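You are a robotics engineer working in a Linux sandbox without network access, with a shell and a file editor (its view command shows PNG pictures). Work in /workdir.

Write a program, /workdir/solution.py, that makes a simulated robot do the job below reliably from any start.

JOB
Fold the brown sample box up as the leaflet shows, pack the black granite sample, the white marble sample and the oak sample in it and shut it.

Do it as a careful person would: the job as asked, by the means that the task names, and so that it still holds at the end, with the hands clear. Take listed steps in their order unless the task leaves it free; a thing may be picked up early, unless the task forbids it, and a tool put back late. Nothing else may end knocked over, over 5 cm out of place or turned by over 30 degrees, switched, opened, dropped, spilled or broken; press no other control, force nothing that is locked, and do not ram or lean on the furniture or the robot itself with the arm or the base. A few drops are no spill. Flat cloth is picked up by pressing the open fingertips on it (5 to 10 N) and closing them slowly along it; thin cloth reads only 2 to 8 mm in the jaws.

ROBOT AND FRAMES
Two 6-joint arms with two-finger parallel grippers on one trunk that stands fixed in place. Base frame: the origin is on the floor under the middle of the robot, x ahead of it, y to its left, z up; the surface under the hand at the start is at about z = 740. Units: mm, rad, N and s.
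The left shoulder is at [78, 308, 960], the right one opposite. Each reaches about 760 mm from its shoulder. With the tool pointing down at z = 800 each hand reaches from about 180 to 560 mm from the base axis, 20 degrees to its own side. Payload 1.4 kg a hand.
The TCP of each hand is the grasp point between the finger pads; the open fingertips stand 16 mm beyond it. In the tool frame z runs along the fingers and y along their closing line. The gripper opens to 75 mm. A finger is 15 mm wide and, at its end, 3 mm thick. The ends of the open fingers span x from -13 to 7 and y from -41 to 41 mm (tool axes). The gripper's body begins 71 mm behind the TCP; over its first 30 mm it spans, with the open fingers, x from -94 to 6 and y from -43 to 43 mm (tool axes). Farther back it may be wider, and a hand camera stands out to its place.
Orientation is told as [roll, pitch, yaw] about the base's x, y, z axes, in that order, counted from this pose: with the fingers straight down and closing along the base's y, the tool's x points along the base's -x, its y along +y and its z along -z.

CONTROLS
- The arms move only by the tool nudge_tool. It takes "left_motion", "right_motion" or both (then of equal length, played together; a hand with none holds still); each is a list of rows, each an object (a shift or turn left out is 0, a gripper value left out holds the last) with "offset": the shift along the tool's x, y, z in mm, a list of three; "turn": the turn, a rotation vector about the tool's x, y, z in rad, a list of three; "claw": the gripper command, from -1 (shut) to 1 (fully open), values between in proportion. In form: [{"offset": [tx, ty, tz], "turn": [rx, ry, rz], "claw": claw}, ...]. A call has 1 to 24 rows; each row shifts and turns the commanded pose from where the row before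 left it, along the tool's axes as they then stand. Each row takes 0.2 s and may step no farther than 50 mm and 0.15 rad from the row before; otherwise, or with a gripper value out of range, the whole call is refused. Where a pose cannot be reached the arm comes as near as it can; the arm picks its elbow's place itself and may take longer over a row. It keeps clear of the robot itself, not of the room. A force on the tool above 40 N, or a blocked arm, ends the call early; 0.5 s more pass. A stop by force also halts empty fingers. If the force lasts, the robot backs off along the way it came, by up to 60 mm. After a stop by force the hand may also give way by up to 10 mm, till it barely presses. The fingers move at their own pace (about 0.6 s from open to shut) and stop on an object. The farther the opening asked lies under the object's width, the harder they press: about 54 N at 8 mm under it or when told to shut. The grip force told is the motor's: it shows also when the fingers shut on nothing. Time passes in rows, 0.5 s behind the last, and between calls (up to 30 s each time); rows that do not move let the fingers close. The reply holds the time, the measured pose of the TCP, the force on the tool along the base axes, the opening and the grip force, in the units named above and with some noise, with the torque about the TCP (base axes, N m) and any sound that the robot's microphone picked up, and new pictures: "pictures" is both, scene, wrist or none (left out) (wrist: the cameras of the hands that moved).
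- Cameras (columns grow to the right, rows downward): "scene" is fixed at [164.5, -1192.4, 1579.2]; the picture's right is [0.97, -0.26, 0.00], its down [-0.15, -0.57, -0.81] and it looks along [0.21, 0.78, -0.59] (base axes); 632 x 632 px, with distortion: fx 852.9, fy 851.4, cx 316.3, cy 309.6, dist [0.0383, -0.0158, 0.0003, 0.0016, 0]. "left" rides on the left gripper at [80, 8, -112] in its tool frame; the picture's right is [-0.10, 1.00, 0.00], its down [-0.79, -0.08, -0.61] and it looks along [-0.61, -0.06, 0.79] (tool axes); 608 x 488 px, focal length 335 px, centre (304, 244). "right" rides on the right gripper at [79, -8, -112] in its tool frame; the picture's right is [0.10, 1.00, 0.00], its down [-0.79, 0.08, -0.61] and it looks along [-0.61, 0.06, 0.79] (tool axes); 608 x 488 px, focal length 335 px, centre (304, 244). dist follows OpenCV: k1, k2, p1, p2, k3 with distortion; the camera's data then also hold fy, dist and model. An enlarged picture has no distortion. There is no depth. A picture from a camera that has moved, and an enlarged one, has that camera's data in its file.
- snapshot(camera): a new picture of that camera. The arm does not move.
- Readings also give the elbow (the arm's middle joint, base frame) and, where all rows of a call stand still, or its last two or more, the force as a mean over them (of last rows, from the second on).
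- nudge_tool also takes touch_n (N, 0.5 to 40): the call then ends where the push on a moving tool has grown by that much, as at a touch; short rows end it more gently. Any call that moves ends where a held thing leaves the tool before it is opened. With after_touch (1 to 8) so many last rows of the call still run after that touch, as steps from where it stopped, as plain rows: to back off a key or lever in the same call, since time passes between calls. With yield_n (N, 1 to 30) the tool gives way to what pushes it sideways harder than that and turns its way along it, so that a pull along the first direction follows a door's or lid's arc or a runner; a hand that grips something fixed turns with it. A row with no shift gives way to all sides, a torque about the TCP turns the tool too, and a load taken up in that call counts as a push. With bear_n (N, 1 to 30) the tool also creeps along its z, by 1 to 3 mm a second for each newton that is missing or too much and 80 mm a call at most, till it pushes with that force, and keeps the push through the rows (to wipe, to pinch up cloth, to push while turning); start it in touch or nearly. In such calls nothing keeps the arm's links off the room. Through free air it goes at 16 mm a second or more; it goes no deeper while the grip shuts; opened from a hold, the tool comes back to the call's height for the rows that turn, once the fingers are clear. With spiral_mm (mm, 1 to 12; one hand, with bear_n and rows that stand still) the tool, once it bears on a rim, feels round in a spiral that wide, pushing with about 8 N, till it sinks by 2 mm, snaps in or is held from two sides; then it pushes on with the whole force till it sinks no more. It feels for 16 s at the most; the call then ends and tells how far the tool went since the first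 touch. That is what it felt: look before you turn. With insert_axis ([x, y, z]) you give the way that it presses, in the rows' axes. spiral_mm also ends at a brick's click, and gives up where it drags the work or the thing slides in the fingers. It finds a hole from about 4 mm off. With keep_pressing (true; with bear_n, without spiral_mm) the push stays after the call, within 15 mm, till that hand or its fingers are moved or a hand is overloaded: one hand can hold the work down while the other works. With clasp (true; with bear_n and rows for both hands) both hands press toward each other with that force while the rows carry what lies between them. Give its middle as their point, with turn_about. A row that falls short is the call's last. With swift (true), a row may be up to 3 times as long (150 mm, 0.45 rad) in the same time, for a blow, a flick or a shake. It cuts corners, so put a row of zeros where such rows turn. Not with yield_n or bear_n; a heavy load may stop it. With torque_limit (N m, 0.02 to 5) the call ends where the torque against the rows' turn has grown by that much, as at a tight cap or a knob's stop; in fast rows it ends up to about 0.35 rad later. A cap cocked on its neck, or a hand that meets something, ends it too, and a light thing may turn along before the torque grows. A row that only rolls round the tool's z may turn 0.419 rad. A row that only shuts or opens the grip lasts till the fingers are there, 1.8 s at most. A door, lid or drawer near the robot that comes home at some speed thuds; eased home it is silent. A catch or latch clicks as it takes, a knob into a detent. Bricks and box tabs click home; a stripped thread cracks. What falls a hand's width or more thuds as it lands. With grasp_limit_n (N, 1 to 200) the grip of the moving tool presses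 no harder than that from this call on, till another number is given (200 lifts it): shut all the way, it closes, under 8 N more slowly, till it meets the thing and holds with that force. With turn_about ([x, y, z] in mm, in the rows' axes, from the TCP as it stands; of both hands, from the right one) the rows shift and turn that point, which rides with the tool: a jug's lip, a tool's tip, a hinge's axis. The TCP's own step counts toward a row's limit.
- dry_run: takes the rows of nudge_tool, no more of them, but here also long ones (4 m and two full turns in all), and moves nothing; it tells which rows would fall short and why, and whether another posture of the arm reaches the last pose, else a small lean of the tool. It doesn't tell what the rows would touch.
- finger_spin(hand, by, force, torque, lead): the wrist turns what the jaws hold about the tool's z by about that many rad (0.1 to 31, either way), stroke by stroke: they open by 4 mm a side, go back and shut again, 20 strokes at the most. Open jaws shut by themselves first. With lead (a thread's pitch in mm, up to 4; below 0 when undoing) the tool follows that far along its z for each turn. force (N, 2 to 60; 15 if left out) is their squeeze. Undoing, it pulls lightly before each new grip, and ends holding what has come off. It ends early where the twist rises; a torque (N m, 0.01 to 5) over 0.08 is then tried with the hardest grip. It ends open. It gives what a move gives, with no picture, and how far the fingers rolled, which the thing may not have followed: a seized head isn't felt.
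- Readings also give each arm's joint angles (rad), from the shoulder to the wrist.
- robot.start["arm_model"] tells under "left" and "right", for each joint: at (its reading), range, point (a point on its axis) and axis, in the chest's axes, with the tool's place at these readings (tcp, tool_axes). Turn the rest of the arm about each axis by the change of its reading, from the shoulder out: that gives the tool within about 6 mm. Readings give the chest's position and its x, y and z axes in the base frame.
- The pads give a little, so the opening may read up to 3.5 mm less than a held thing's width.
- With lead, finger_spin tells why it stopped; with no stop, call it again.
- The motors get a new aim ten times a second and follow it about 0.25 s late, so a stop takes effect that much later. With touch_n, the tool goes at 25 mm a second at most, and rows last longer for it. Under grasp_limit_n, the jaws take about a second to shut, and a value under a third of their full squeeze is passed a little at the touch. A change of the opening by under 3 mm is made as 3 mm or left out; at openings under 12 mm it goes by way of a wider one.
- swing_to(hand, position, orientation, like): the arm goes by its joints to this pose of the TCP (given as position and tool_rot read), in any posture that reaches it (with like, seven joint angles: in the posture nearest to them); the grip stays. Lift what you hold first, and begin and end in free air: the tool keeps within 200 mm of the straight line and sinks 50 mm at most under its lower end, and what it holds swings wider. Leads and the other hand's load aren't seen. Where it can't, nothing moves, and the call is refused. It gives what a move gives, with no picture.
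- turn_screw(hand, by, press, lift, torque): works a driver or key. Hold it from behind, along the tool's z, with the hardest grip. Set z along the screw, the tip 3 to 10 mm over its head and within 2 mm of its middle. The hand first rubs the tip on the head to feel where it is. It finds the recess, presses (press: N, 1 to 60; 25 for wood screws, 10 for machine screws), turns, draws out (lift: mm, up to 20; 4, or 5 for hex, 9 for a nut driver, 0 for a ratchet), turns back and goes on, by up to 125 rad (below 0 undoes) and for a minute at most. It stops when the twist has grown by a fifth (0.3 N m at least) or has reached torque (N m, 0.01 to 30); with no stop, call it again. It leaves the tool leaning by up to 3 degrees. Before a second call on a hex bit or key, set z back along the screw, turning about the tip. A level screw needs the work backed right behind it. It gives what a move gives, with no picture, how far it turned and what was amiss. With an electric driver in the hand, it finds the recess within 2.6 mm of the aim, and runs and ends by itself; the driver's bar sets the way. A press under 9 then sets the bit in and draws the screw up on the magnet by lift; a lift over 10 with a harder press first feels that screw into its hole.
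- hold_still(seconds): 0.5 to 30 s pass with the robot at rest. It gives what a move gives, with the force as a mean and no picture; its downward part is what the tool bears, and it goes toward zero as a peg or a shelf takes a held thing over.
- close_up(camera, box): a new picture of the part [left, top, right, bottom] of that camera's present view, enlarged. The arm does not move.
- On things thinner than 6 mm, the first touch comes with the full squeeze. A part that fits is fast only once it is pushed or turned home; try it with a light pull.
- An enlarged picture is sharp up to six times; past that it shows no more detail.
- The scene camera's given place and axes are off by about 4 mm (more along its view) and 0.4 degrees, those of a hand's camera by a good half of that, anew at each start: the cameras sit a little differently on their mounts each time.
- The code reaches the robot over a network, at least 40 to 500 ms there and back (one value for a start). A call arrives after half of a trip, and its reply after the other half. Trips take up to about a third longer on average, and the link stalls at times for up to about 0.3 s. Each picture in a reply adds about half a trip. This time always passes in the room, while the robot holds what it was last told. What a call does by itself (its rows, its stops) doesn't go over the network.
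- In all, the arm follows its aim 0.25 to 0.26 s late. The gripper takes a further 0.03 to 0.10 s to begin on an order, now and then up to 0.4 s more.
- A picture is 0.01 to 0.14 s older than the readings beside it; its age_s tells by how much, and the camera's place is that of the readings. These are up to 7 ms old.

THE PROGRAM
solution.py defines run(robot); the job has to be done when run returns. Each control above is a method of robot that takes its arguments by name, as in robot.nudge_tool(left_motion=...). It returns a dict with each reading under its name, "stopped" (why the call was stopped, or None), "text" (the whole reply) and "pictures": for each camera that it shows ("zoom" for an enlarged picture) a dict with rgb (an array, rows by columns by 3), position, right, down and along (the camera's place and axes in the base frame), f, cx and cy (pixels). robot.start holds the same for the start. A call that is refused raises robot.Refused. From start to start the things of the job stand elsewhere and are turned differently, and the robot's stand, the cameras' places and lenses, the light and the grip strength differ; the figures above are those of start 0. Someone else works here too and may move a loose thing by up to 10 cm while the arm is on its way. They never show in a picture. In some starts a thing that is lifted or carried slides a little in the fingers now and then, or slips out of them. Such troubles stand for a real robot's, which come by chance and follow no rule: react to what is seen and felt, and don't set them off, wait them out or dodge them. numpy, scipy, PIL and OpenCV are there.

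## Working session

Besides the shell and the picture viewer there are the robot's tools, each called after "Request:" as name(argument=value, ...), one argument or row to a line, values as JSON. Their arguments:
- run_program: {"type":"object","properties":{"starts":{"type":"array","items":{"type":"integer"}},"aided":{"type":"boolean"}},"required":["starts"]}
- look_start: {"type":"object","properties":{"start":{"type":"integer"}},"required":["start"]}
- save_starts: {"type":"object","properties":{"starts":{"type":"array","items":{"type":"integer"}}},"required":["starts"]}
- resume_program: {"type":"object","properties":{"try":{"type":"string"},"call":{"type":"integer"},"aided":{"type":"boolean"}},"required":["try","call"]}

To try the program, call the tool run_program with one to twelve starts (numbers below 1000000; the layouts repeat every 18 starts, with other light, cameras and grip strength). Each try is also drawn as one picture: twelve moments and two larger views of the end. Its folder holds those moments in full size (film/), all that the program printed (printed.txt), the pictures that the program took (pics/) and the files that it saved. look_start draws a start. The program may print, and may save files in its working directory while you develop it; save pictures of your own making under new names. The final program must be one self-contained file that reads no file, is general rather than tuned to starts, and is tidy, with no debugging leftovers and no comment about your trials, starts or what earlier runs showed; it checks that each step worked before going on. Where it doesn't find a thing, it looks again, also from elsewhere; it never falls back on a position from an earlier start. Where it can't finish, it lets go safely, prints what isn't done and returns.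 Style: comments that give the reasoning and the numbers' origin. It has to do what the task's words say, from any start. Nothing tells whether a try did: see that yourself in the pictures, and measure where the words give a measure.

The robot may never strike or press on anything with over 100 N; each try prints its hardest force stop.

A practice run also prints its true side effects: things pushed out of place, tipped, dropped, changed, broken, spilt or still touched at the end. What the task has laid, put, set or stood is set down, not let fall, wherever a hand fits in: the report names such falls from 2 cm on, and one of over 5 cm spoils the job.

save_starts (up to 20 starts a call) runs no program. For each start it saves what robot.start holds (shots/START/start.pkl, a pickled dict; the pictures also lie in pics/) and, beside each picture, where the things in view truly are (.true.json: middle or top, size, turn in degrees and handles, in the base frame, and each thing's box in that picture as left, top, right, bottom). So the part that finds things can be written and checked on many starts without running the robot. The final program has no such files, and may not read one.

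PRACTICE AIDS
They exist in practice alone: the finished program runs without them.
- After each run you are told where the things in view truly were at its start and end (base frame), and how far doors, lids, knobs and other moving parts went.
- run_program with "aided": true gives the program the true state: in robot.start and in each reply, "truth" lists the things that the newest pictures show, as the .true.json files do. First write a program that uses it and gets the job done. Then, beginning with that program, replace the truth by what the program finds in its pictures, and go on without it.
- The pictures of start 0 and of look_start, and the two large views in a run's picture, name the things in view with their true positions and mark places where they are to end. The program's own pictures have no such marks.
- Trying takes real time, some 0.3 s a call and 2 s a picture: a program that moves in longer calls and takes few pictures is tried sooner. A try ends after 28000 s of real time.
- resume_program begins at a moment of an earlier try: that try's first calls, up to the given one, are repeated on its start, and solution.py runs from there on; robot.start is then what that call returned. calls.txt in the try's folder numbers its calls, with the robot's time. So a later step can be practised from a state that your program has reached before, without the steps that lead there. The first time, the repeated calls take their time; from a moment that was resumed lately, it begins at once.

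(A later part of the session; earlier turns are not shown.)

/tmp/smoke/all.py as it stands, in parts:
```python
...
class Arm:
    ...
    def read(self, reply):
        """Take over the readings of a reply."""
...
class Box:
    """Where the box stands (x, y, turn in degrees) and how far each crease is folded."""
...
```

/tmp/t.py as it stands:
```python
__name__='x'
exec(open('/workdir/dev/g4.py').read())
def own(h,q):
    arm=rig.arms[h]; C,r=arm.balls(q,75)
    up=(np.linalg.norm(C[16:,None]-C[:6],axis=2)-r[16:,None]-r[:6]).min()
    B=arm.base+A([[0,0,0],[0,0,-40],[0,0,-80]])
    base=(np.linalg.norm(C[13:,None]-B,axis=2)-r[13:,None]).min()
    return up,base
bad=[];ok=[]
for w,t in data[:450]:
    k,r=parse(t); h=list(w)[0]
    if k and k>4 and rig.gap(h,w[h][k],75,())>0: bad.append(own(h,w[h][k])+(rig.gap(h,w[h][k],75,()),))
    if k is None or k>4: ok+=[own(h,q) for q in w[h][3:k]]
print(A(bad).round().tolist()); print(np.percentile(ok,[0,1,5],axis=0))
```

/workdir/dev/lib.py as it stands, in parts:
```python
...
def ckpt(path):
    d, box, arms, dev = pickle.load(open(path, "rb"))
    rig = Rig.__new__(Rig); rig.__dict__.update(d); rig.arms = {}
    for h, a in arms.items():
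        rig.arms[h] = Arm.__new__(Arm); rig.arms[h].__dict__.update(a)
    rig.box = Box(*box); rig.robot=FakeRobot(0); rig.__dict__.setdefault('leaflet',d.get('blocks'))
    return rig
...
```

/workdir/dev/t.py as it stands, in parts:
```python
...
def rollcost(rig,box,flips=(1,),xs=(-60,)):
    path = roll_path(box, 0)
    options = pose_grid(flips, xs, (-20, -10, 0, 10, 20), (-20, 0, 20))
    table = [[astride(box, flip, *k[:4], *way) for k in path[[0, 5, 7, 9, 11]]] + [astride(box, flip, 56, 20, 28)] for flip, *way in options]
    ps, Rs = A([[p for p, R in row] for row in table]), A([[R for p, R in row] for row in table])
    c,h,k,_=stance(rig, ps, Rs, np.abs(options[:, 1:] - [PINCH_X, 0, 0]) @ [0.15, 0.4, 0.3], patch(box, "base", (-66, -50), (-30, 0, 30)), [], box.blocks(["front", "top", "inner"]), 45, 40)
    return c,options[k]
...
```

```bash
cd /workdir; cat src/h_track.py src/k_stance.py; cat dev/t.py; cat dev/ed.py
```

```text
# ---------------------------------------------------------------- keeping track of the box
# How far a calibrated camera may still be off (shift, turn): in the room, and from its own fingers.
SLACK = np.r_[1.5, 1.5, 1.5, np.radians([0.4, 0.4, 0.4])]
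OWN_SLACK = np.r_[0.3, 0.3, 1.5, np.radians([0.3, 0.3, 0.1])]


def spread_of(loose, pose=(10, 10, 3)):
    """For refine(): how far the box's pose and each crease may be off."""
    return np.r_[pose, [(loose[name][1] - loose[name][0]) / 4 if name in loose else 1.0 for name in NAMES]]


def agreement(views, box, panels):
    """How well the pictures show these panels' edges, and how much brown the whole box covers (25 pixels count as an edge point)."""
    score = 0
    for view in views:
        shape = np.zeros_like(view.open)
        for origin, axes, panel in zip(box.origins, box.axes, PANELS.values()):
            cv2.fillConvexPoly(shape, view.project(origin + panel.outline @ axes[:, :2].T).astype(np.int32), 1)
        score += Edges(view, box, panels).support().sum() + cv2.mean(view.card, shape)[0] * cv2.countNonZero(shape) / 25
    return score


def outline_share(view, box):
    """The share of the box's outline against the table that a picture shows where it should be."""
    e = Edges(view, box)
    hits = e.support()[e.seen & ~e.backed] > 0
    return (hits.sum() + 4) / (len(hits) + 5)


def fit_from(views, box, loose, reach, capture):
    """The box as the pictures show it, if it has slid by up to reach and its loose creases {name: (from, to)} have moved."""
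    for view in views:
        view.p, view.R = view.home
    # First the pose, from the panels that are about where they were; then crease by crease; then all of it together.
    wide = [name for name in loose if np.ptp(loose[name]) > 45]
    known = ~MOVES_WITH[:, [NAMES.index(name) for name in wide]].any(1)
    step = max(6, reach / 8)
    shifts, turns = np.arange(-reach, reach + 1, step), np.linspace(-1, 1, 2 * int(reach / step) + 1) * reach / 3
    pose = search(outline_parts(views, box, known), box.pose + pose_grid(shifts, shifts, turns), step, 150)[0]
    box = refine(views, Box(pose, box.angles), spread_of({}), [SLACK] * len(views), np.geomspace(capture, 3, 4).round(), known)[0]
    chained = [(PANELS[name].parent, name) for name in wide if PANELS[name].parent in wide]
    for names in chained + [(name,) for name in loose] * min(2, len(loose)):
        angles = pose_grid(*(np.arange(loose[name][0], loose[name][1] + 1, 3 if len(names) == 1 else 7) for name in names))
        moving = MOVES_WITH[:, NAMES.index(names[0])]
        box = max((box.folded(dict(zip(names, each))) for each in angles), key=lambda b: agreement(views, b, moving))
    return refine(views, box, spread_of(loose), [SLACK] * len(views), (4, 3, 2.5, 2.5))[0]


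def fit_box(views, expected, loose):
    """The best of several fits that search ever more widely, and the share of its outline that each picture shows."""
    fits = []
    for reach, capture, good in ((24, 6, 0.93), (48, 12, 0.85), (120, 9, 0.5), (240, 12, 0)):
        box = fit_from(views, expected, loose, reach, capture)
        fits.append((box, [outline_share(view, box) for view in views], [(view.p, view.R) for view in views]))
        if min(fits[-1][1]) > good:
            break
    box, shares, cameras = max(fits, key=lambda fit: sum(fit[1]))
    for view, camera in zip(views, cameras):
        view.p, view.R = camera
    return box, shares


def information(camera, box):
    """What a picture tells of the box's pose and creases, given that the camera's own place is a little uncertain."""
    e = Edges(camera, box)
    J, K = (part / (2.5 * e.noise()[:, None]) for part in e.slopes())
    return J.T @ J - J.T @ K @ np.linalg.solve(K.T @ K + np.diag(SLACK ** -2), K.T @ J)


def doubt(H, loose):
    """How many times over the box is less well known than is needed: 1.5 mm, 0.6 degrees, and 1.5 degrees at a crease."""
    sigma = np.sqrt(np.diag(np.linalg.inv(H + np.diag(spread_of(loose) ** -2))))
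    return np.log(np.maximum(1, sigma / np.r_[1.5, 1.5, 0.6, [1.5] * len(NAMES)])).sum()


def best_view(rig, box, views, loose):
    """A picture (in a list) from where it adds most to the others, for the least travel."""
    H = sum(information(view, box) for view in views)
    target = np.mean([box.o] + [box.on(name, PANELS[name].length / 2) for name in loose], axis=0)
    still = [name for name, moves in zip(NAMES, MOVES_WITH[:, [NAMES.index(name) for name in loose]].any(1)) if not moves]
    blocks = box.blocks() + [part for t in np.linspace(0, 1, 5)
                             for part in box.folded({name: np.interp(t, (0, 1), loose[name]) for name in loose}).blocks(still)]
    options = []
    for h, arm in rig.arms.items():
        q = viewpoints(rig, h, target, (230, 400), blocks, 55)
        way = (np.abs(q - arm.aim) * PACE).max(1) + 500 * (rig.gap(h, q, 75, fixed=False) < 20)
        for k in np.argsort(way * rig.rng.uniform(0.3, 1, len(q)))[:25]:
            camera = Camera(rig, h, q[k])
            alike = any(np.linalg.norm(camera.p - view.p) < 100 for view in views)
            options.append((doubt(H + information(camera, box), loose) + way[k] / 1500 + alike, h, q[k]))
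    for cost, h, q in sorted(options, key=lambda option: option[0])[:6]:
        for view in look_from(rig, h, [q], blocks):
            return [view]
    return []


def look(rig, expected, loose, hands=()):
    """Find out how the box stands after a move that should have left it as expected.

    The hands named take a picture from where they are; up to four more are taken from elsewhere, till the fit is good and sure.
    """
    fixed = LATCHED if rig.clicked else {}
    rig.box = expected = expected.folded(fixed)
    rig.loose = loose = {name: limits for name, limits in loose.items() if name not in fixed}
    box, views, shares = expected, [View(rig, h) for h in hands], [0]
    for attempt in range(4):
        views += best_view(rig, box, views, loose)
        if len(views) > 1:
            box, shares = fit_box(views, expected, loose)
            if min(shares) > 0.85 and doubt(sum(information(view, box) for view in views), loose) < 0.3 + 0.6 * len(loose):
                break
            # A poor fit may come from a crease that wasn't meant to move.
            if attempt and np.mean(shares) < 0.85:
                loose = {name: (max(0, angle - 22), angle + 22) for name, angle in expected.angles.items()
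                         if name != "base" and name not in fixed} | loose
            if np.mean(shares) < 0.6:
                box = expected
    if np.mean(shares) < 0.6:
        raise Failed("the box isn't to be seen as it should be")
    rig.box, rig.loose = Box(box.pose, expected.angles | {name: max(0, box.angles[name]) for name in loose}), {}
    return rig.box


def glance(rig, h, loose):
    """A last look from the hand that hovers over its work: it finds the box as that hand's own fingers will meet it."""
    view = View(rig, h)
    box = refine([view], rig.box, spread_of({}, (2, 2, 0.5)), [OWN_SLACK], (12, 8, 5, 3, 2.5))[0]
    # If the box isn't there, look for it. Found unmoved, it was only this picture that was poor: then go ahead the next time.
    if outline_share(view, box) < 0.7 and not rig.rechecked:
        before = rig.box.pose
        rig.rechecked = np.linalg.norm((look(rig, rig.box, {}, [h]).pose - before) * [1, 1, 3]) < 6
        raise Moved
    rig.rechecked, rig.loose = False, loose
    rig.box = Box(box.pose, rig.box.angles)
    return rig.box


# ---------------------------------------------------------------- choosing how to stand
# Points along the four edges of the shut fingers from the tips up (measured in close-ups).
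SHUT_FINGERS = A([(x, side * np.interp(d, [0, 26, 65], [3, 6.3, 20]), -d)
                  for d in np.arange(0, 50, 0.5) for x in (6.5, -6.2 - 0.87 * d) for side in (1, -1)])


def lowest(R):
    """How far the middle of the fingertips stands over their lowest corner."""
    return 6.4 * np.abs(R[..., 2, 0]) + 3 * np.abs(R[..., 2, 1])


def against(box, name, u, v, R):
    """Where the shut fingertips are when they lie behind (u, v) of a panel and touch its outer face or its edge."""
    panel = PANELS[name]
    P = SHUT_FINGERS @ np.swapaxes(R, -1, -2) @ box.frames[name][1] + [u, v, 0]
    behind = (P[..., 0] <= panel.length) & (P[..., 1] >= panel.lo[1]) & (P[..., 1] <= panel.hi[1])
    return box.on(name, u, v, -CARD / 2) - (P[..., 2] * behind).max(-1)[..., None] * box.frames[name][1][:, 2]


def strain(rig, h, q, room, width, blocks=(), near=(), press=0):
    """Cost of arm postures: joints near their limits, a nearly straight elbow, and little room to the body, the table and the
    panels.

    All costs are on one scale, on which a degree of needless tilt counts about 0.5. They rise steeply where a move would fail.
    """
    floor = block([0, 0, TABLE - 50], [2000, 2000, 50])
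    gap = np.minimum(rig.gap(h, q, width, (), blocks), rig.gap(h, q, width, (), [floor, *near], fingers=False))
    if press:
        gap = np.minimum(gap, rig.gap(h, rig.arms[h].pressing(q, press), width, ()) + 5)
    return (400 * np.maximum(0, 0.2 - room) + 2000 * np.maximum(0, 0.03 - room) + 70 * np.maximum(0, 1 - q[..., 2])
            + 2 * np.maximum(0, 15 - gap) + 20 * np.maximum(0, 3 - gap))


AWKWARD = 100  # a move that costs more is out of reach


def whim(rig, n):
    """A little chance in the costs of n options, which grows with each setback: what has failed is then tried another way."""
    return 5 * min(rig.setbacks, 4) * rig.rng.uniform(0, 1, n)


def stance(rig, path, tools, own, spots, blocks, near, width=0.0, hold_width=60.0):
    """Choose the hand that works, which of the ways (path and tools, with their own costs) it takes, and where and how the other holds.

    blocks are kept clear of the working fingers too, near only of the rest of that hand.
    """
    spot, turn, tilt = pose_grid(range(len(spots)), range(0, 360, 15), (-30, -15, 0, 15, 30)).T
    Rh = rots(EZ, turn) @ rots(EY, tilt) @ DOWN
    ph = spots[spot.astype(int)] + lowest(Rh)[:, None] * EZ
    # The holding fingers stand 30 mm to either side: card that overhangs the table would tip up under them.
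    footing = 4 * np.maximum(0, 50 - look_up(rig.firm, ph)) + 2 * np.maximum(0, 65 - look_up(rig.clear, ph))
    own, best = own + whim(rig, len(own)), (math.inf,)
    for h in HANDS:
        arm, mate = rig.arms[h], rig.arms[other(h)]
        q, room = arm.ik(path, tools)
        ways = np.argsort(own + 400 * np.maximum(0, 0.2 - room.min(1)))[:80]
        q, cost = q[ways], own[ways] + strain(rig, h, q[ways], room[ways], width, blocks, near).max(1)
        qh, room = mate.ik(ph, Rh)
        holds = np.flatnonzero(room >= min(0.1, room.max()))
        hold = strain(rig, mate.name, qh[holds], room[holds], hold_width, [*blocks, *near], press=16)
        hold = hold + (footing + 0.3 * np.abs(tilt))[holds]
        qh = A([qh[holds], mate.pressing(qh[holds], 16)])
        for i in np.argsort(cost)[:40]:
            fair, crowded = np.flatnonzero(cost[i] + hold < best[0]), np.zeros(len(holds))
            for posture in q[i]:
                if len(fair):
                    gap = rig.gap(mate.name, qh[:, fair], hold_width, [(posture, width)], fixed=False).min(0)
                    crowded[fair] = np.maximum(crowded[fair], 0.5 * np.maximum(0, 40 - gap) + 20 * np.maximum(0, 10 - gap))
                    fair = fair[cost[i] + hold[fair] + crowded[fair] < best[0]]
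            if len(fair):
                k = fair[np.argmin((hold + crowded)[fair])]
                best = cost[i] + hold[k] + crowded[k], h, ways[i], (ph[holds[k]], Rh[holds[k]])
    return best


def patch(box, name, us, vs):
    """Places on a flat panel for the holding hand."""
    return A([box.on(name, u, v, CARD / 2) for u in us for v in vs])


def leaning(e, lean, tilt, flip):
    """Jaws closing along e; the tool's top leans toward e by lean, and about e by tilt."""
    return rv(cross(EZ, e) * math.radians(lean)) @ rv(e * math.radians(tilt)) @ np.c_[cross(e * flip, -EZ), e * flip, -EZ]


def choose(rig, options, poses, cost, width, blocks=(), near=(), hands=HANDS, press=0, lift=0):
    """The cost, the hand, the option and the postures that strain an arm least. poses and cost are functions of an option.

    With lift, the hand must also be able to stand that high over the first and the last pose.
    """
    table = [poses(*option) for option in options]
    p, R = A([[p for p, R in row] for row in table]), A([[R for p, R in row] for row in table])
    if lift:
        p, R = np.concatenate([p, p[:, [0, -1]] + lift * EZ], 1), np.concatenate([R, R[:, [0, -1]]], 1)
    own, best = A([cost(*option) for option in options]) + whim(rig, len(options)), None
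    for h in hands:
        q, room = rig.arms[h].ik(p, R)
        total = own + strain(rig, h, q, room, width, blocks, near, press).max(1)
        if best is None or total.min() < best[0]:
            best = total.min(), h, options[total.argmin()], q[total.argmin()]
    return best
exec(open('/workdir/dev/lib.py').read())
sys.path.insert(0,'/workdir/dev'); from lg import blocks
def rollcost(rig,box,flips=(1,),xs=(-60,)):
    path = roll_path(box, 0)
    options = pose_grid(flips, xs, (-20, -10, 0, 10, 20), (-20, 0, 20))
    table = [[astride(box, flip, *k[:4], *way) for k in path[[0, 5, 7, 9, 11]]] + [astride(box, flip, 56, 20, 28)] for flip, *way in options]
    ps, Rs = A([[p for p, R in row] for row in table]), A([[R for p, R in row] for row in table])
    c,h,k,_=stance(rig, ps, Rs, np.abs(options[:, 1:] - [PINCH_X, 0, 0]) @ [0.15, 0.4, 0.3], patch(box, "base", (-66, -50), (-30, 0, 30)), [], box.blocks(["front", "top", "inner"]), 45, 40)
    return c,options[k]
if sys.argv[1]=='a':
  for f in runs('079*/log.txt')+runs('080*/log.txt'):
    for b in blocks(f):
        if b[0].startswith('STEP front wall') and any('glance' in l for l in b) and not any('choose' in l for l in b):
            rig=ckpt(f.replace('log.txt','c%04d.pkl'%int(b[0].split()[4])))
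            print(f[23:26],rig.box.pose.round(),*['%.0f %s'%(c,o.astype(int)) for c,o in (rollcost(rig,rig.box,(1,-1),(-60,-20,30)),rollcost(rig,rig.box))],'F'*any('FAILED' in l for l in b)); break
else:
  rig=ckpt('/workdir/runs/080_start123/c0327.pkl'); rig.samples={}; rig.leaflet=[]; rig.firm[:]=200; rig.clear[:]=200
  for a in rig.arms.values(): a.cal[:]=0
  for y in (-250,-200,-150,-100,-30,50):
    print(y,' | '.join(' '.join('%3.0f'%min(999,rollcost(rig,Box([x,y,t],rig.box.angles))[0]) for t in (0,7,14,21,28)) for x in (290,320,350,380,410)))
def sub(f,a,b,n=1):
    f='/workdir/src/'+[g for g in __import__('os').listdir('/workdir/src') if g.startswith(f+'_')][0]
    s=open(f).read(); assert a in s,(f,a[:60]); open(f,'w').write(s.replace(a,b,n))
def cut(f,a,b,new):
    """replace from a up to (not incl.) b; b None = end of the def/class starting at a"""
    import re
    f='/workdir/src/'+[g for g in __import__('os').listdir('/workdir/src') if g.startswith(f+'_')][0]
    s=open(f).read(); i=s.index(a)
    if b is None:
        m=re.search(r'\n\n\n',s[i:]); j=i+m.start()+1 if m else len(s)
    else: j=s.index(b,i)
    open(f,'w').write(s[:i]+new+s[j:])
import textwrap, os, re
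W=130
def _f(f): return '/workdir/src/'+[g for g in os.listdir('/workdir/src') if g.startswith(f+'_')][0]
def note(f,anchor,text,nth=0):
    """comment before the nth line that holds anchor"""
    L=open(_f(f)).read().split('\n'); I=[i for i,l in enumerate(L) if anchor in l]; assert len(I)>nth,(f,anchor)
    i=I[nth]; ind=re.match(' *',L[i])[0]
    L[i:i]=[x for p in text.split('\n') for x in textwrap.wrap(p,W,initial_indent=ind+'# ',subsequent_indent=ind+'# ',break_on_hyphens=False)]
    open(_f(f),'w').write('\n'.join(L))
def doc(f,anchor,text):
    """set the docstring of a def/class"""
    L=open(_f(f)).read().split('\n'); I=[i for i,l in enumerate(L) if l.strip().startswith(anchor)]; assert I,(f,anchor)
    i=I[0]; ind=re.match(' *',L[i])[0]+'    '; j=i+1
    if L[j].strip().startswith('"""'):
        while not (L[j].rstrip().endswith('"""') and (j>i+1 or len(L[j].strip())>3)): j+=1
        j+=1
    elif L[j].strip()=='pass': j+=1
    P=text.split('\n')
    if len(P)==1 and len(ind+text)+6<=W+4: new=[ind+'"""'+text+'"""']
    else:
        new=textwrap.wrap('"""'+P[0],W,initial_indent=ind,subsequent_indent=ind,break_on_hyphens=False)
        for p in P[1:]: new+=['']+textwrap.wrap(p,W,initial_indent=ind,subsequent_indent=ind,break_on_hyphens=False)
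        new+=[ind+'"""']
    L[i+1:j]=new; open(_f(f),'w').write('\n'.join(L))
```

```bash
cd /workdir; cat >> dev/t.py <<'EOF'
EOF
python3 - <<'EOF'
import sys
sys.argv=['x','none']
src=open('/workdir/dev/t.py').read().split("if sys.argv[1]=='a':")[0]
exec(src)
rig=ckpt('/workdir/runs/080_start123/c0327.pkl'); rig.samples={}; rig.leaflet=[]; rig.firm[:]=200; rig.clear[:]=200
for a in rig.arms.values(): a.cal[:]=0
T=(-10,-6,-2,2,6,10,14,18,22,26)
print('   T',T)
for y in (-175,-150,-125,-100,-50,0,50):
  for x in (290,320,350,380,410):
    print(y,x,' '.join('%3.0f'%min(999,rollcost(rig,Box([x,y,t],rig.box.angles))[0]) for t in T))
EOF
```

```text
   T (-10, -6, -2, 2, 6, 10, 14, 18, 22, 26)
-175 290 778 164  86  50 122 288 310 406 712 829
-175 320 999 993 844 229  83  52 174 294 318 405
-175 350 999 999 999 999 913 759  93  54 184 289
-175 380 999 999 999 999 999 999 999 853 302  74
-175 410 999 999 999 999 999 999 999 999 999 965
-150 290  81  50  38  45 130 297 319 415 713 823
-150 320 784 230  95  52  38  49 180 303 327 411
-150 350 999 999 884 513 104  53  42  51 193 299
-150 380 999 999 999 999 986 834 199  62  51  54
-150 410 999 999 999 999 999 999 999 953 797 122
-125 290  28  32  36  46 136 305 328 423 714 818
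-125 320  97  61  36  34  39  50 186 311 335 419
-125 350 845 418 118  73  37  29  41  52 201 308
-125 380 999 999 974 823 235  83  38  35  43  54
-125 410 999 999 999 999 999 960 804 120  55  43
-100 290  42  37  38  46 142 311 334 430 715 813
-100 320  51  32  33  36  39  51 192 317 341 425
-100 350 179  93  55  33  30  28  41  51 207 316
-100 380 958 812 347 105  63  30  28  29  43  54
-100 410 999 999 999 973 822 235  80  39  35  33
-50 290  43  41  40  47 150 319 343 439 718 829
-50 320  36  36  36  39  40  50 200 325 350 434
-50 350  33  34  31  34  29  30  40  51 216 324
-50 380 102  67  38  24  25  25  28  30  42  52
-50 410 891 566 249  95  61  25  20  24  29  32
0 290  43  44  50  55 164 327 345 442 721 821
0 320  32  36  44  46  43  47 204 329 353 436
0 350  28  33  37  34  28  32  39  51 220 329
0 380  31  23  23  25  26  26  30  31  41  51
0 410 100  73  46  24  23  22  22  26  29  31
50 290  43  44  48  56 160 327 345 440 722 802
50 320  34  36  42  46  39  47 202 327 351 435
50 350  31  32  35  31  30  33  39  49 219 329
50 380  23  24  24  25  26  28  31  32  40  50
50 410  40  24  20  22  24  23  23  27  30  31
```

```bash
cd /workdir; grep -n -B12 -A8 "cut short" runs/080_start117/log.txt | cut -c1-220 | head -80
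```

```text
185-     233 t489  l(2,111,72.0) e(0,1,-3) w60.0 g0 F-3 
186-     237 t493  r(-42,-51,176.5) e(1,-0,2) w74.9 g0 F-4 
187-  look 238 lrr [0.98, 0.97, 0.98] [ 349.9 -113.8  -13.7] ns73 nbe90 | err [-0.7 -1.4 -0.6] ns-3 cpu0.8
188-STEP far front ear call 238 t493 
189-    stance left 11
190-     240 t497  r(-48,-141,72.7) e(-3,-0,-0) w60.0 g0 F-1 
191-     242 t502  l(134,133,57.8) e(-1,1,-3) w0.0 g44 F2 
192-    glance l [1.5 1.3 0. ] 0.98
193-     244 t505  r(-47,-143,9.9) e(-1,-0,-0) w60.0 g0 F2 
194-     245 t507  r(-46,-143,2.8) e(-0,-0,4) w60.0 g0 F10 
195-     246 t508  r(-46,-143,2.6) e(0,0,1) w59.8 g0 F16 
196-     247 t510  l(122,134,2.0) e(45,94,-22) w0.0 g0 F0 ffe1 ! stopped in row 7 (left hand): the force on the tool passed its limit at 40 N (the readings are from after the 
197:  FAILED Failed('the move was cut short') ['do_step', 'fold_ear', 'play']
198-     248 t511 swing 
199-     249 t512 swing 
200-     250 t514  r(-46,-143,3.1) e(0,-0,-0) w60.0 g0 F6 
201-     251 t516  r(-51,-144,3.3) e(-5,-1,0) w74.6 g0 F8 
202-     252 t518  r(-43,-142,118.5) e(3,0,-1) w74.9 g0 F-3 
203-     253 t520  l(122,134,2.3) e(1,-0,0) w0.0 g0 F-2 
204-     254 t521  l(127,132,4.6) e(6,-2,3) w22.1 g0 F-2 ffe4
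205-     255 t524  l(123,134,117.4) e(2,-0,-3) w22.1 g0 F-4 ffe1
```

```bash
cd /workdir; sed -n 196,232p runs/080_start117/log.txt | cut -c1-420; cat src/x_dev.py | head -120
```

```text
     247 t510  l(122,134,2.0) e(45,94,-22) w0.0 g0 F0 ffe1 ! stopped in row 7 (left hand): the force on the tool passed its limit at 40 N (the readings are from after the 
  FAILED Failed('the move was cut short') ['do_step', 'fold_ear', 'play']
     248 t511 swing 
     249 t512 swing 
     250 t514  r(-46,-143,3.1) e(0,-0,-0) w60.0 g0 F6 
     251 t516  r(-51,-144,3.3) e(-5,-1,0) w74.6 g0 F8 
     252 t518  r(-43,-142,118.5) e(3,0,-1) w74.9 g0 F-3 
     253 t520  l(122,134,2.3) e(1,-0,0) w0.0 g0 F-2 
     254 t521  l(127,132,4.6) e(6,-2,3) w22.1 g0 F-2 ffe4
     255 t524  l(123,134,117.4) e(2,-0,-3) w22.1 g0 F-4 ffe1
     259 t527  l(46,80,222.2) e(-0,-1,1) w74.9 g0 F-2 
  look 260 lrl [0.96, 0.96, 0.98] [ 351.9 -116.2  -13.5] fs74 ffe2 | err [ 2.3 -2.8 -0.4] fs-3 ns-3 cpu0.8
STEP far front ear call 260 t527 setbacks 1
    stance left 17
     262 t530  r(-49,-142,71.4) e(-4,-1,-2) w60.0 g0 F2 
     264 t533  l(132,133,57.7) e(-2,-0,-3) w0.0 g43 F2 
    glance l [-2.1  1.   0.4] 0.95
     266 t536  r(-45,-141,9.0) e(-1,-0,-1) w60.0 g0 F3 
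     267 t538  r(-44,-141,2.9) e(-0,-0,4) w59.8 g0 F9 
     268 t539  r(-44,-141,2.9) e(0,0,1) w59.8 g0 F11 
     269 t543  l(54,67,27.7) e(-23,28,4) w0.0 g44 F2 fs75 ffe114 box(-1,2,-0)^1
     270 t547  l(76,43,23.5) e(-1,5,-0) w0.0 g44 F2 fs73 ffe155
     271 t549  l(67,107,25.2) e(5,1,-3) w0.0 g44 F3 ffe88
     272 t551  l(60,108,71.1) e(-2,2,-4) w0.0 g44 F-4 
     273 t553  r(-40,-139,76.1) e(5,1,1) w60.0 g0 F-3 
     277 t556  l(3,69,156.3) e(-0,2,0) w74.9 g0 F0 
  look 278 lrl [0.92, 0.99, 0.98] [ 351.1 -114.4  -13.2] fs71 ffe88 | err [ 1.5 -0.9 -0.1]  cpu0.8
STEP near front ear call 278 t556 
    stance left 15
     280 t560  r(-45,-141,72.5) e(0,-0,-1) w60.0 g0 F1 
     282 t563  l(-131,133,60.0) e(-5,2,-3) w0.0 g44 F-3 
     283 t564 swing 
     284 t565  l(-126,133,61.5) e(-1,1,-1) w0.0 g44 F-3 
    glance l [-4.5  0.5 -0.2] 0.99
     286 t568  r(-41,-141,10.4) e(-1,-1,0) w60.0 g0 F3 
     287 t570  r(-40,-142,2.9) e(0,-1,4) w59.8 g0 F8 
     288 t571  r(-39,-142,2.8) e(1,-0,1) w59.8 g0 F12 


# ---------------------------------------------------------------- dev helpers
import pickle, time, traceback, glob, os
np.set_printoptions(precision=1, suppress=True, linewidth=200)
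TRUE_NAME = {n: n.replace("far", "left").replace("near", "right") for n in PANELS}
TRUE_NAME.update({"front": "front wall", "top": "wall top", "inner": "inner wall", "back": "back wall", "flap": "lid flap", "far wing": "left lid wing", "near wing": "right lid wing"})
ABBR = {n: "".join(w[0] for w in n.split()) if " " in n else n for n in PANELS}
class Dev: chunk = 0; calls = 0; truth = {}; t = 0; delta = np.zeros(3); assist = False; looks = 0; stop = None; shown = {}; fresh = set(); rig = None; watch = ()
def log(*a):
    with open("log.txt", "a") as f: print(*a, file=f)
def true_pose():
    b = Dev.truth.get("brown sample box")
    return None if b is None else A([*b["centre"][:2], b["yaw"] % 360 - 180])
def true_angles(fresh=True): return {n: Dev.truth[t]["now"] for n, t in TRUE_NAME.items() if t in (Dev.fresh if fresh else Dev.truth)}
def brief(d, lim=1.5): return " ".join("%s%.0f" % (ABBR[k], v) for k, v in d.items() if abs(v) > lim)
def take_truth(r):
    if r.get("truth"):
        T = {t["name"].replace("brown sample box ", ""): t for t in r["truth"]}
        Dev.truth.update(T); Dev.fresh = set(T)
_call = Rig.call
def call(self, name, **kw):
    n = len(kw.get("left_motion") or kw.get("right_motion") or ())
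    if name == "nudge_tool" and Dev.chunk and n > Dev.chunk:
        for i in range(0, n, Dev.chunk):
            r = call(self, name, **{k: v[i:i + Dev.chunk] if "motion" in k else v for k, v in kw.items()})
            if r["stopped"]: break
        return r
    Dev.calls += 1
    r = _call(self, name, **kw)
    take_truth(r); Dev.t = r.get("t", Dev.t)
    if name == "dry_run":
        if "short" in r["text"]: log("   ! dry", r["text"][:150])
    elif name not in ("snapshot", "close_up"):
        s = "     %d t%.0f %s" % (Dev.calls, Dev.t, "" if name == "nudge_tool" else name[:5])
        for h, arm in self.arms.items():
            if self.box is not None and (h + "_motion" in kw or name == "hold_still" and arm.push is not None):
                p, R = arm.true(); b = self.box
                s += " %s(%.0f,%.0f,%.1f) e(%.0f,%.0f,%.0f) w%.1f g%.0f F%.0f" % (h[0], *(p - b.o) @ b.R, *self.error(h) @ b.R, arm.width, arm.grip, arm.force[2])
        now = true_angles()
        s += " " + brief({k: v for k, v in now.items() if abs(v - Dev.shown.get(k, 0)) > 1}, -1)
        Dev.shown.update({k: v for k, v in now.items() if abs(v - Dev.shown.get(k, 0)) > 1})
        if self.box is not None and "brown sample box" in Dev.fresh:
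            d = true_pose() + Dev.delta - self.box.pose
            if np.abs(d).max() > 3 or Dev.truth["brown sample box"]["tilt"]: s += " box(%.0f,%.0f,%.0f)^%d" % (*(d @ self.box.R)[:2], d[2], Dev.truth["brown sample box"]["tilt"])
        extra = [l[:110] for l in r["text"].split("\n") if not l.startswith(("t:", "left_", "right_", "chest", "left joints", "right joints", "stops so far"))]
        log(s, *["SLIP" if "left the tool" in l else "! " + l for l in extra])
    return r
Rig.call = call
def dump(views):
    return [dict(h=v.arm.name, png=cv2.imencode('.png', v.rgb)[1], f=v.f, centre=v.centre, q=v.q, width=v.width, mate_q=v.mate_q, mate_width=v.mate_width) for v in views]
VIEWS = []
_vinit = View.__init__
def vinit(self, rig, h): _vinit(self, rig, h); VIEWS.append(self); self.truth = true_angles(), true_pose() if "brown sample box" in Dev.fresh else None
View.__init__ = vinit
def keep(kind, rig, views, **kw):
    Dev.looks += 1
    ang = {k: v for view in views for k, v in view.truth[0].items()}
    pose = ([v.truth[1] + Dev.delta for v in views if v.truth[1] is not None] or [None])[-1]
    pickle.dump(dict(kind=kind, views=dump(views), cal={h: (a.cal, a.cast) for h, a in rig.arms.items()}, angles=ang, pose=pose, things=Dev.truth, **kw), open("v%04d_%s.pkl" % (Dev.calls, kind), "wb"))
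    return ang, pose
def wrap(name):
    def deco(f):
        old = globals()[name]
        globals()[name] = lambda *a, **k: f(old, *a, **k)
    return deco
@wrap("look")
def _(old, rig, expected, loose, hands=(), *a, **k):
    n, t = len(VIEWS), time.process_time()
    box = old(rig, expected, loose, hands, *a, **k)
    views = VIEWS[n:]; del VIEWS[n:]
    ang, pose = keep("look", rig, views, expected=(expected.pose, expected.angles), loose=loose, got=(box.pose, box.angles))
    err = {k: box.angles[k] - v for k, v in ang.items()}
    log("  look", Dev.calls, "".join(v.arm.name[0] for v in views), [round(outline_share(v, box), 2).item() for v in views], box.pose, brief({k: box.angles[k] for k in loose}, -1),
        "| err", None if pose is None else box.pose - pose, brief(err, 2.5), "cpu%.1f" % (time.process_time() - t))
    if Dev.assist:
        bad = pose is not None and np.abs((box.pose - pose) * [1, 1, 3]).max() > 8
        rig.box = Box(pose if bad else box.pose, box.angles | {k: v for k, v in ang.items() if abs(err[k]) > 3})
    return rig.box
@wrap("glance")
def _(old, rig, h, *a):
    n, before = len(VIEWS), rig.box
    try: return old(rig, h, *a)
    finally:
        view = VIEWS[n]; del VIEWS[n:]
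        keep("glance", rig, [view], expected=(before.pose, before.angles))
        log("    glance", h[0], rig.box.pose - before.pose, round(outline_share(view, rig.box), 2))
@wrap("find_sample")
def _(old, views, kind, *a, **k):
    pose = old(views, kind, *a, **k)
    t = [t for n, t in Dev.truth.items() if n.startswith(kind)]
    if len(views) < 4: keep("sample", Dev.rig, views, sample=kind, args=a, kw=k)
    log("  sample", kind, pose, t and (t[0]["centre"], t[0]["yaw"] % 180))
    return pose
@wrap("find_fallen")
def _(old, rig, views, kind, near):
    t0 = time.process_time(); r = old(rig, views, kind, near)
    t = [t for n, t in Dev.truth.items() if n.startswith(kind)]
    keep("fallen", rig, views, sample=kind, near=near)
    log("  fallen", kind, r and ((r[0] - rig.box.o) @ rig.box.R, r[0] - [*Dev.delta[:2], 0], np.degrees(np.arcsin(np.abs(r[1][2, :2])))), t and (t[0]["centre"], t[0].get("tilt")), "cpu%.1f" % (time.process_time() - t0))
    return r
Dev.drop = None
@wrap("set_down")
def _(old, rig, h, over, put, blocks):
    if Dev.drop and sum(" sample" in d for d in rig.done) == Dev.drop[0]:
        arm, y = rig.arms[h], Dev.drop[1]; Dev.drop = None
        withdraw(rig, h, 85)
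        q = np.linspace(arm.aim, arm.ik(*above(arm, *over, 0))[0], 100)
        rig.travel(h, q[np.argmin(np.abs((arm.true(q)[0] - rig.box.o) @ rig.box.R[:, 1] - y))], blocks=blocks)
        log("  FAKE DROP", y)
        rig.play({h: [(arm.aim, claw_of(arm.width + 9), None)]}); rig.play({h: [(arm.aim, -1, None)]}, rest=3)
    return old(rig, h, over, put, blocks)
@wrap("calibrate")
def _(old, rig, views, box, rough):
    box, fitting = old(rig, views, box, rough)
    if true_pose() is not None: Dev.delta = box.pose - true_pose()
    log("  cal", len(views), "".join(v.arm.name[0] for v in fitting), box.pose, Dev.delta)
    return box, fitting
@wrap("stance")
def _(old, *a, **k):
```

```bash
cd /workdir; cat src/g_room.py src/d_box.py; cat dev/lib.py
```

```text
# ---------------------------------------------------------------- the table and what stands on it
# A map of the table's plane, wider than the arms reach.
CELL, CORNER, CELLS = 10.0, A([-200.0, -900.0]), (110, 160)
GRID = np.stack([*np.meshgrid(*(CORNER[i] + CELL * np.arange(CELLS[i]) for i in (0, 1)), indexing="ij"), np.full(CELLS, TABLE)], -1)


def depth_map(inside):
    """How far each cell of the table's plane lies inside a region (below 0: outside)."""
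    a, b = (cv2.distanceTransform(m.astype(np.uint8), cv2.DIST_L2, 5) for m in (inside, ~inside))
    return CELL * (a - b - 0.5 * np.sign(a - b))


def look_up(field, P):
    return map_coordinates(field, np.moveaxis((P[..., :2] - CORNER) / CELL, -1, 0), order=1, mode="nearest")


def rectangle(half_x, half_y, step):
    """Points round a rectangle about the origin, and their outward normals."""
    P, N = [], []
    for axis, (along, across) in enumerate(((half_x, half_y), (half_y, half_x))):
        for side in (1, -1):
            normal = side * np.eye(3)[1 - axis]
            for t in np.linspace(-0.8, 0.8, round(2 * along / step)):
                P.append(t * along * np.eye(3)[axis] + across * normal)
                N.append(normal)
    return A(P), A(N)


def colour_field(view, kind):
    """+1 where a picture has the colour of a kind of thing, -1 where it hasn't, 0 where it can't tell."""
    light = view.light / np.percentile(view.light[view.open > 0], 70)
    if kind == "oak":
        # Oak is warmer than the card and than the pale board under the samples; so is card in deep shade.
        return np.clip((view.warmth - 0.73) / 0.08, -1, light > 0.5) * view.open
    grey, dark = (np.abs(view.warmth) < 0.25) & ~view.table, light < 0.6
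    return np.where(grey, 2.0 * dark - 1 if kind == "black" else ~dark, -1) * view.open


def find_leaflet(views):
    """Blocks for the leaflet: a white board, 420 mm wide, that leans back from its foot to a height of 265 mm."""
    P, N = rectangle(80, 210, 10)
    lean = Ry(-64)
    P, N = (P[N[:, 0] < 1] + 80 * EX) @ lean.T + TABLE * EZ, N[N[:, 0] < 1] @ lean.T
    pose, score = search([(view, colour_field(view, "white"), P, N) for view in views],
                         pose_grid(range(300, 900, 30), range(-600, 601, 30), range(-60, 61, 10)), 28, 200)
    foot, R = A([*pose[:2], TABLE]), Rz(pose[2])
    return [block(foot + R @ lean @ [150, 0, -50], [150, 210, 50], R @ lean)] if score > len(P) else []


SAMPLES = ("black", "white", "oak")
SAMPLE_HALF, SAMPLE_THICK, BOARD = (30, 25), 20, 12  # tiles of 60 x 50 x 20 mm on a board 12 mm thick


def level_sample(fields, places, foot):
    """The pose of a level sample that best fits pairs of a view and its colour field, near one of the places (x, y; 14 mm apart)."""
    P, N = rectangle(*SAMPLE_HALF, 6)
    edges = np.vstack([P + foot * EZ, P + (foot + SAMPLE_THICK) * EZ])
    return search([(*pair, edges, np.vstack([N, N])) for pair in fields],
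                  np.vstack([np.c_[places, np.full(len(places), turn)] for turn in range(0, 180, 30)]), 11, 45)[0]


def find_sample(views, kind, places, foot=TABLE + BOARD):
    """Pose of a level sample near one of the places, or None."""
    P, N = rectangle(*SAMPLE_HALF, 6)
    low, top = P + foot * EZ, P + (foot + SAMPLE_THICK) * EZ
    fields = [(view, colour_field(view, kind)) for view in views]
    pose = level_sample(fields, places, foot)
    # It counts as found if a ring just inside its edge has its colour and a ring outside has not.
    rings = placed(pose[None], A([top - 6 * N, (low + top) / 2 + 16 * N]))[0]
    in_sight = sum(view.at(view.open, rings).mean(1) for view in views)
    inside, outside = sum(view.at(field, rings).mean(1) for view, field in fields) / (in_sight + 1e-6)
    return pose if in_sight[0] > 0.6 and inside > 0.4 and outside < -0.3 else None


SAMPLE_CORNERS = pose_grid((-1, 1), (-1, 1), (-1, 1)) * [*SAMPLE_HALF, SAMPLE_THICK / 2]


def find_fallen(rig, views, kind, near):
    """Middle and axes of a sample that may lie any way up within 220 mm of a spot, or None. It is fitted to its silhouettes."""
    fields = [colour_field(view, kind).astype(np.float32) for view in views]
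    for view, field in zip(views, fields):
        for centre, half, R in rig.leaflet:
            # The leaflet's drawings have all three colours. Only what is ahead of the camera can be projected.
            face = centre + pose_grid(np.linspace(-1, 1, 12), np.linspace(-1, 1, 12), [1]) * half @ R.T
            face = face[(face - view.p) @ view.R[:, 2] > 30]
            if len(face):
                cv2.fillConvexPoly(field, cv2.convexHull(view.project(face).astype(np.int32)), 0)
    own, foreign = [np.maximum(field, 0) for field in fields], [np.maximum(-field, 0) for field in fields]

    def covered(images, corners):
        """The sum of each image over the silhouette of these corners, and the silhouette's area, in square mm."""
        sums = np.zeros((len(views), 2))
        for view, image, out in zip(views, images, sums):
            pixels = view.project(corners).astype(np.int32)
            (u0, v0), (u1, v1) = np.maximum(0, [pixels.min(0), pixels.max(0) + 1])
            part = image[v0:v1, u0:u1]
            if part.size:
                mask = cv2.fillConvexPoly(np.zeros(part.shape, np.uint8), cv2.convexHull(pixels - [u0, v0]), 1) > 0
                out += A([part[mask].sum(), mask.sum()]) * ((corners.mean(0) - view.p) @ view.R[:, 2] / view.f) ** 2
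        return sums.T

    def merit(middle, R):
        # Walls may hide a part of it and throw their brown on its sides, so another colour counts little there.
        corners = middle + SAMPLE_CORNERS @ R.T
        top = corners[SAMPLE_CORNERS[:, 2] * math.copysign(1, R[2, 2]) > 0]
        fit = covered(own, corners) - 0.1 * covered(foreign, corners) - 0.3 * covered(foreign, top)
        return fit[0].mean() - 300 * np.linalg.norm(R[2, :2])  # lying flat is likelier, by a tenth of its face

    def climb(middle, R):
        best = -math.inf
        for step in np.geomspace(10, 0.7, 500):
            R1 = rv(rig.rng.normal(0, step / 30, 3)) @ R
            middle1 = np.maximum(middle + rig.rng.normal(0, step / 2, 3), [-np.inf, -np.inf, TABLE - 2 + (SAMPLE_CORNERS @ R1[2]).max()])
            score = merit(middle1, R1)
            if score > best:
                best, middle, R = score, middle1, R1
        return best, middle, R
    turns = [np.eye(3), Rx(45), Rx(-45), Ry(45), Ry(-45), Rx(90), Ry(90)]
    fits = []
    for height in (10, 30):
        x, y, turn = level_sample(list(zip(views, fields)), around(near, 224), TABLE + height - SAMPLE_THICK / 2)
        fits += [climb(A([x, y, TABLE + height]), Rz(turn) @ R) for R in turns]
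    score, middle, R = max(fits, key=lambda fit: fit[0])
    # Two pictures must show its colour within the silhouette, and little of it all round.
    inside, area = covered(own, middle + SAMPLE_CORNERS @ R.T)
    all_round = covered(own, middle + (SAMPLE_CORNERS + 12 * np.sign(SAMPLE_CORNERS)) @ R.T)[0]
    return (middle, R) if (inside > 0.3 * area).sum() > 1 and all_round.sum() < 1.5 * inside.sum() else None


def around(centre, radius):
    """Places (x, y) for level_sample() within a circle."""
    places = pose_grid(*[np.arange(-radius, radius + 1, 14)] * 2)
    return centre[:2] + places[np.linalg.norm(places, axis=1) <= radius]


def map_table(rig, views, box):
    """Where the table is firm (within its edges) and where it is clear of other things."""
    def morph(mask, how, size):
        return cv2.morphologyEx(mask.astype(np.uint8), how, np.ones((size, size), np.uint8))
    # Glare turns the table pure white, so such pixels tell nothing.
    seen = sum(view.at((view.open > 0) & (view.table | (view.light < 259)), GRID).astype(int) for view in views)
    bare = sum(view.at(view.table, GRID).astype(int) for view in views) > 0.3 * seen
    blank = np.zeros(CELLS, np.uint8)
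    for name, panel in PANELS.items():
        corners = A([box.on(name, *corner)[1::-1] for corner in panel.outline])
        cv2.fillPoly(blank, [np.round((corners - CORNER[::-1]) / CELL).astype(np.int32)], 1)
    beside = morph(blank, cv2.MORPH_DILATE, 3) == 0
    # The near edge is the straight line that best parts table from floor.
    x, y = GRID[..., 0], GRID[..., 1]
    votes = np.where(bare, 1, -1) * (seen > 0) * beside * (np.abs(y) < 600)
    bare &= max((x > at + slope * y for at, slope in pose_grid(range(350, -1, -10), np.arange(-0.2, 0.21, 0.02))),
                key=lambda side: votes[side].sum())
    # The table is the patch that the blank lies on. It is convex, so what is missing from it is hidden by a thing.
    patches = morph(morph(bare, cv2.MORPH_OPEN, 2) * bare | blank, cv2.MORPH_CLOSE, 3)
    labels = cv2.connectedComponents(morph(patches, cv2.MORPH_OPEN, 3))[1]
    bare = labels == np.bincount(labels[blank > 0]).argmax()
    firm = np.zeros_like(blank)
    cv2.fillConvexPoly(firm, cv2.convexHull(np.argwhere(bare & beside)[:, ::-1].astype(np.int32)), 1)
    rig.firm = depth_map(firm > 0)
    rig.clear = depth_map(morph(firm * ~bare * (x > 180), cv2.MORPH_OPEN, 5) == 0)


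# ---------------------------------------------------------------- the box
# Box frame: origin on the table under the middle of the base, y toward the front wall, x away from the robot.
CARD = 3.0
# The blank's die line, measured in pictures of it; the near half mirrors the far one.
SHAPES = {  # name: parent, middle of the crease, way out from it, outline; all as they lie in the flat blank
    "base": (None, (0, 0), (0, 1), [(-91.5, -81.5), (91.5, -81.5), (91.5, 81.5), (-91.5, 81.5)]),
    "front": ("base", (0, 81.5), (0, 1), [(-92.5, 81.5), (92.5, 81.5), (92.5, 128.5), (-92.5, 128.5)]),
    "top": ("front", (0, 128.5), (0, 1), [(-88.2, 128.5), (88.2, 128.5), (88.2, 135.5), (-88.2, 135.5)]),
    "inner": ("top", (0, 135.5), (0, 1), [(-88.2, 135.5), (88.2, 135.5), (85.4, 181.3), (-85.4, 181.3)]),
    "back": ("base", (0, -81.5), (0, -1), [(-91, -128.5), (91, -128.5), (91, -81.5), (-91, -81.5)]),
    "lid": ("back", (0, -128.5), (0, -1), [(-86.8, -281.8), (86.8, -281.8), (86.8, -128.5), (-86.8, -128.5)]),
    "flap": ("lid", (0, -281.8), (0, -1), [(-70, -319.6), (70, -319.6), (81.5, -281.8), (-81.5, -281.8)]),
    "far side": ("base", (91.5, 0), (1, 0), [(91.5, -78.5), (138, -78.5), (138, 78.5), (91.5, 78.5)]),
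    "far front ear": ("far side", (115, 78), (0, 1), [(94.6, 78), (136, 78), (136, 119), (126, 138.8), (94.6, 138.8)]),
    "far back ear": ("far side", (115, -78), (0, -1), [(94.6, -131.5), (126, -131.5), (136, -112.5), (136, -78), (94.6, -78)]),
    "far wing": ("lid", (86.5, -205), (1, 0), [(86.5, -275), (125, -259.8), (125, -177.3), (119.3, -165.6), (110.3, -150.5),
                                               (102, -140.5), (93.3, -135.2), (86.5, -135)]),
}
SHAPES |= {name.replace("far", "near"): (parent.replace("far", "near"), (-at[0], at[1]), (-out[0], out[1]),
                                         [(-x, y) for x, y in outline[::-1]])
           for name, (parent, at, out, outline) in SHAPES.items() if "far" in name}


class Panel:
    """A panel's own axes: u out from its crease, v along the crease, w the way it folds (the face inside the box)."""

    def __init__(self, name):
        self.parent, at, out, outline = SHAPES[name]
        self.at = A([*at, CARD / 2])
        self.axes = np.c_[A([*out, 0.0]), A([-out[1], out[0], 0.0]), EZ]
        self.outline = (A(outline) - at) @ self.axes[:2, :2]
        self.lo, self.hi = self.outline.min(0), self.outline.max(0)
        self.length = self.hi[0]


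PANELS = {name: Panel(name) for name in SHAPES}
NAMES = list(PANELS)
SIDES, WINGS = ("far side", "near side"), ("far wing", "near wing")
EARS = ("far back ear", "near back ear", "far front ear", "near front ear")
# The folds that the tabs hold once they are in their slots.
LATCHED = {"front": 89.4, "top": 88, "inner": 91.5, "far side": 89, "near side": 89, "far front ear": 90, "near front ear": 90}


class Box:
    """Where the box stands (x, y, turn in degrees) and how far each crease is folded."""

    def __init__(self, pose, angles=None):
        self.pose = A(pose, float)
        self.angles = {name: 0.0 for name in PANELS} | (angles or {})
        self.o, self.R = A([pose[0], pose[1], TABLE]), Rz(pose[2])
        self.frames = {}
        for name, panel in PANELS.items():
            if panel.parent:
                o, R = self.frames[panel.parent]
                parent = PANELS[panel.parent]
                o, R = o + R @ ((panel.at - parent.at) @ parent.axes), R @ parent.axes.T
            else:
                o, R = self.o + panel.at, self.R
            self.frames[name] = o, R @ panel.axes @ Ry(-self.angles[name])
        self.origins, self.axes = (A(part) for part in zip(*self.frames.values()))

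    def folded(self, angles):
        return Box(self.pose, self.angles | angles)

    def at(self, x, y, z=0.0):
        return self.o + self.R @ [x, y, z]

    def on(self, name, u, v=0.0, w=0.0):
        o, R = self.frames[name]
        return o + R @ [u, v, w]

    def blocks(self, without=()):
        """The panels that stand up from the table."""
        out = []
        for name, panel in PANELS.items():
            if name not in without and self.on(name, panel.length)[2] > TABLE + 8:
                out.append(block(self.on(name, *(panel.lo + panel.hi) / 2), [*(panel.hi - panel.lo) / 2, CARD / 2], self.frames[name][1]))
        return out
import glob,os,sys
os.makedirs('/tmp/smoke',exist_ok=True); os.chdir('/tmp/smoke')
_src=''.join(open(f).read() for f in sorted(glob.glob('/workdir/src/[a-%s]_*.py'%globals().get('UPTO','w'))))
open('/tmp/smoke/all.py','w').write(_src)
exec(compile(_src,'/tmp/smoke/all.py','exec'))
import json,time,pickle
np.set_printoptions(precision=1, suppress=True, linewidth=200)
ABBR = {n: "".join(w[0] for w in n.split()) if " " in n else n for n in PANELS}
def brief(d, lim=1.5): return " ".join("%s%.0f" % (ABBR[k], v) for k, v in d.items() if abs(v) > lim)
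class FakeRobot:
    class Refused(Exception): pass
    def __init__(s,n): s.start=pickle.load(open(f'/workdir/shots/{n%36}/start.pkl','rb'))
def make_views(rig,raw):
    out=[]
    for d in raw:
        v=View.__new__(View); v.__dict__.update(d); v.rgb=cv2.imdecode(d['png'],1); v.arm,v.mate=rig.arms[d['h']],rig.arms[other(d['h'])]; v.place(); out.append(v)
    return out
def start_truth(n): return {t['name']:t for m in (n%18,n%18+18) for f in glob.glob(f'/workdir/shots/{m}/pics/*.true.json') for t in json.load(open(f))['things']}
def overlay(v,box):
    im=v.rgb.copy(); im[v.open==0]=im[v.open==0]//2+A([0,0,60],np.uint8)
    e=Edges(v,box); s=e.support()
    for uv,k,ok,b in zip(e.uv,s,e.seen,e.backed):
        if (ok or k<0) and np.abs(uv).max()<2000: cv2.circle(im,((uv-.5)*8).astype(int),12,((0,0,255) if b else (0,255,0)) if k>0 else (255,0,0),-1,cv2.LINE_AA,3)
    return im
def sheet(ims,cols=4,w=400,name='/workdir/dev/a.png'):
    ims=[cv2.resize(i,(w,w*ims[0].shape[0]//ims[0].shape[1]),interpolation=cv2.INTER_AREA) for i in ims]
    while len(ims)%cols: ims.append(ims[0]*0)
    cv2.imwrite(name,np.vstack([np.hstack(ims[i:i+cols]) for i in range(0,len(ims),cols)])[...,::-1])
def surveys():
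    for f in sorted(glob.glob('/workdir/runs/06[57]*/views.pkl')):
        n=int(f.split('start')[1].split('/')[0]); raw,pose=pickle.load(open(f,'rb')); cal,p=pickle.load(open(f.replace('views','cal'),'rb'))
        rig=Rig(FakeRobot(n))
        for h in HANDS: rig.arms[h].cal,rig.arms[h].cast=cal[h]
        yield n,rig,make_views(rig,raw),Box(p)
def ckpt(path):
    d, box, arms, dev = pickle.load(open(path, "rb"))
    rig = Rig.__new__(Rig); rig.__dict__.update(d); rig.arms = {}
    for h, a in arms.items():
        rig.arms[h] = Arm.__new__(Arm); rig.arms[h].__dict__.update(a)
    rig.box = Box(*box); rig.robot=FakeRobot(0); rig.__dict__.setdefault('leaflet',d.get('blocks'))
    return rig
def kept(path):
    d=pickle.load(open(path,'rb')); c=sorted(glob.glob(os.path.dirname(path)+'/c*.pkl'))
    rig=ckpt(c[0]) if c else Rig(FakeRobot(int(path.split('start')[1].split('/')[0])))
    for h in HANDS: rig.arms[h].cal,rig.arms[h].cast=d['cal'][h]
    return rig,make_views(rig,d['views']),d
def runs(pat): return sorted(glob.glob('/workdir/runs/'+pat))
def scatter(x,y,c,xl,yl,cl,title='',size=450):
    im=np.full((size,size,3),255,np.uint8); f=lambda a,l:(a-l[0])/(l[1]-l[0])
    for l,ax in ((xl,0),(yl,1)):
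        st=10**math.floor(math.log10((l[1]-l[0])/2.5)); st*=1 if (l[1]-l[0])/st<12 else 2
        for t in np.arange(math.ceil(l[0]/st)*st,l[1],st):
            p=int(f(t,l)*size)
            if ax==0: cv2.line(im,(p,0),(p,size),(220,220,220)); cv2.putText(im,'%g'%t,(p,size-3),0,0.35,(0,0,0))
            else: cv2.line(im,(0,size-p),(size,size-p),(220,220,220)); cv2.putText(im,'%g'%t,(0,size-p),0,0.35,(0,0,0))
    col=cv2.applyColorMap((np.clip(f(A(c,float),cl),0,1)*255).astype(np.uint8)[:,None],cv2.COLORMAP_JET)[:,0,::-1]
    for a,b,k in zip(x,y,col): cv2.circle(im,(int(np.clip(f(a,xl),-1,2)*size),size-int(np.clip(f(b,yl),-1,2)*size)),2,k.tolist(),-1)
    cv2.putText(im,title,(40,15),0,0.5,(0,0,0)); return im
```

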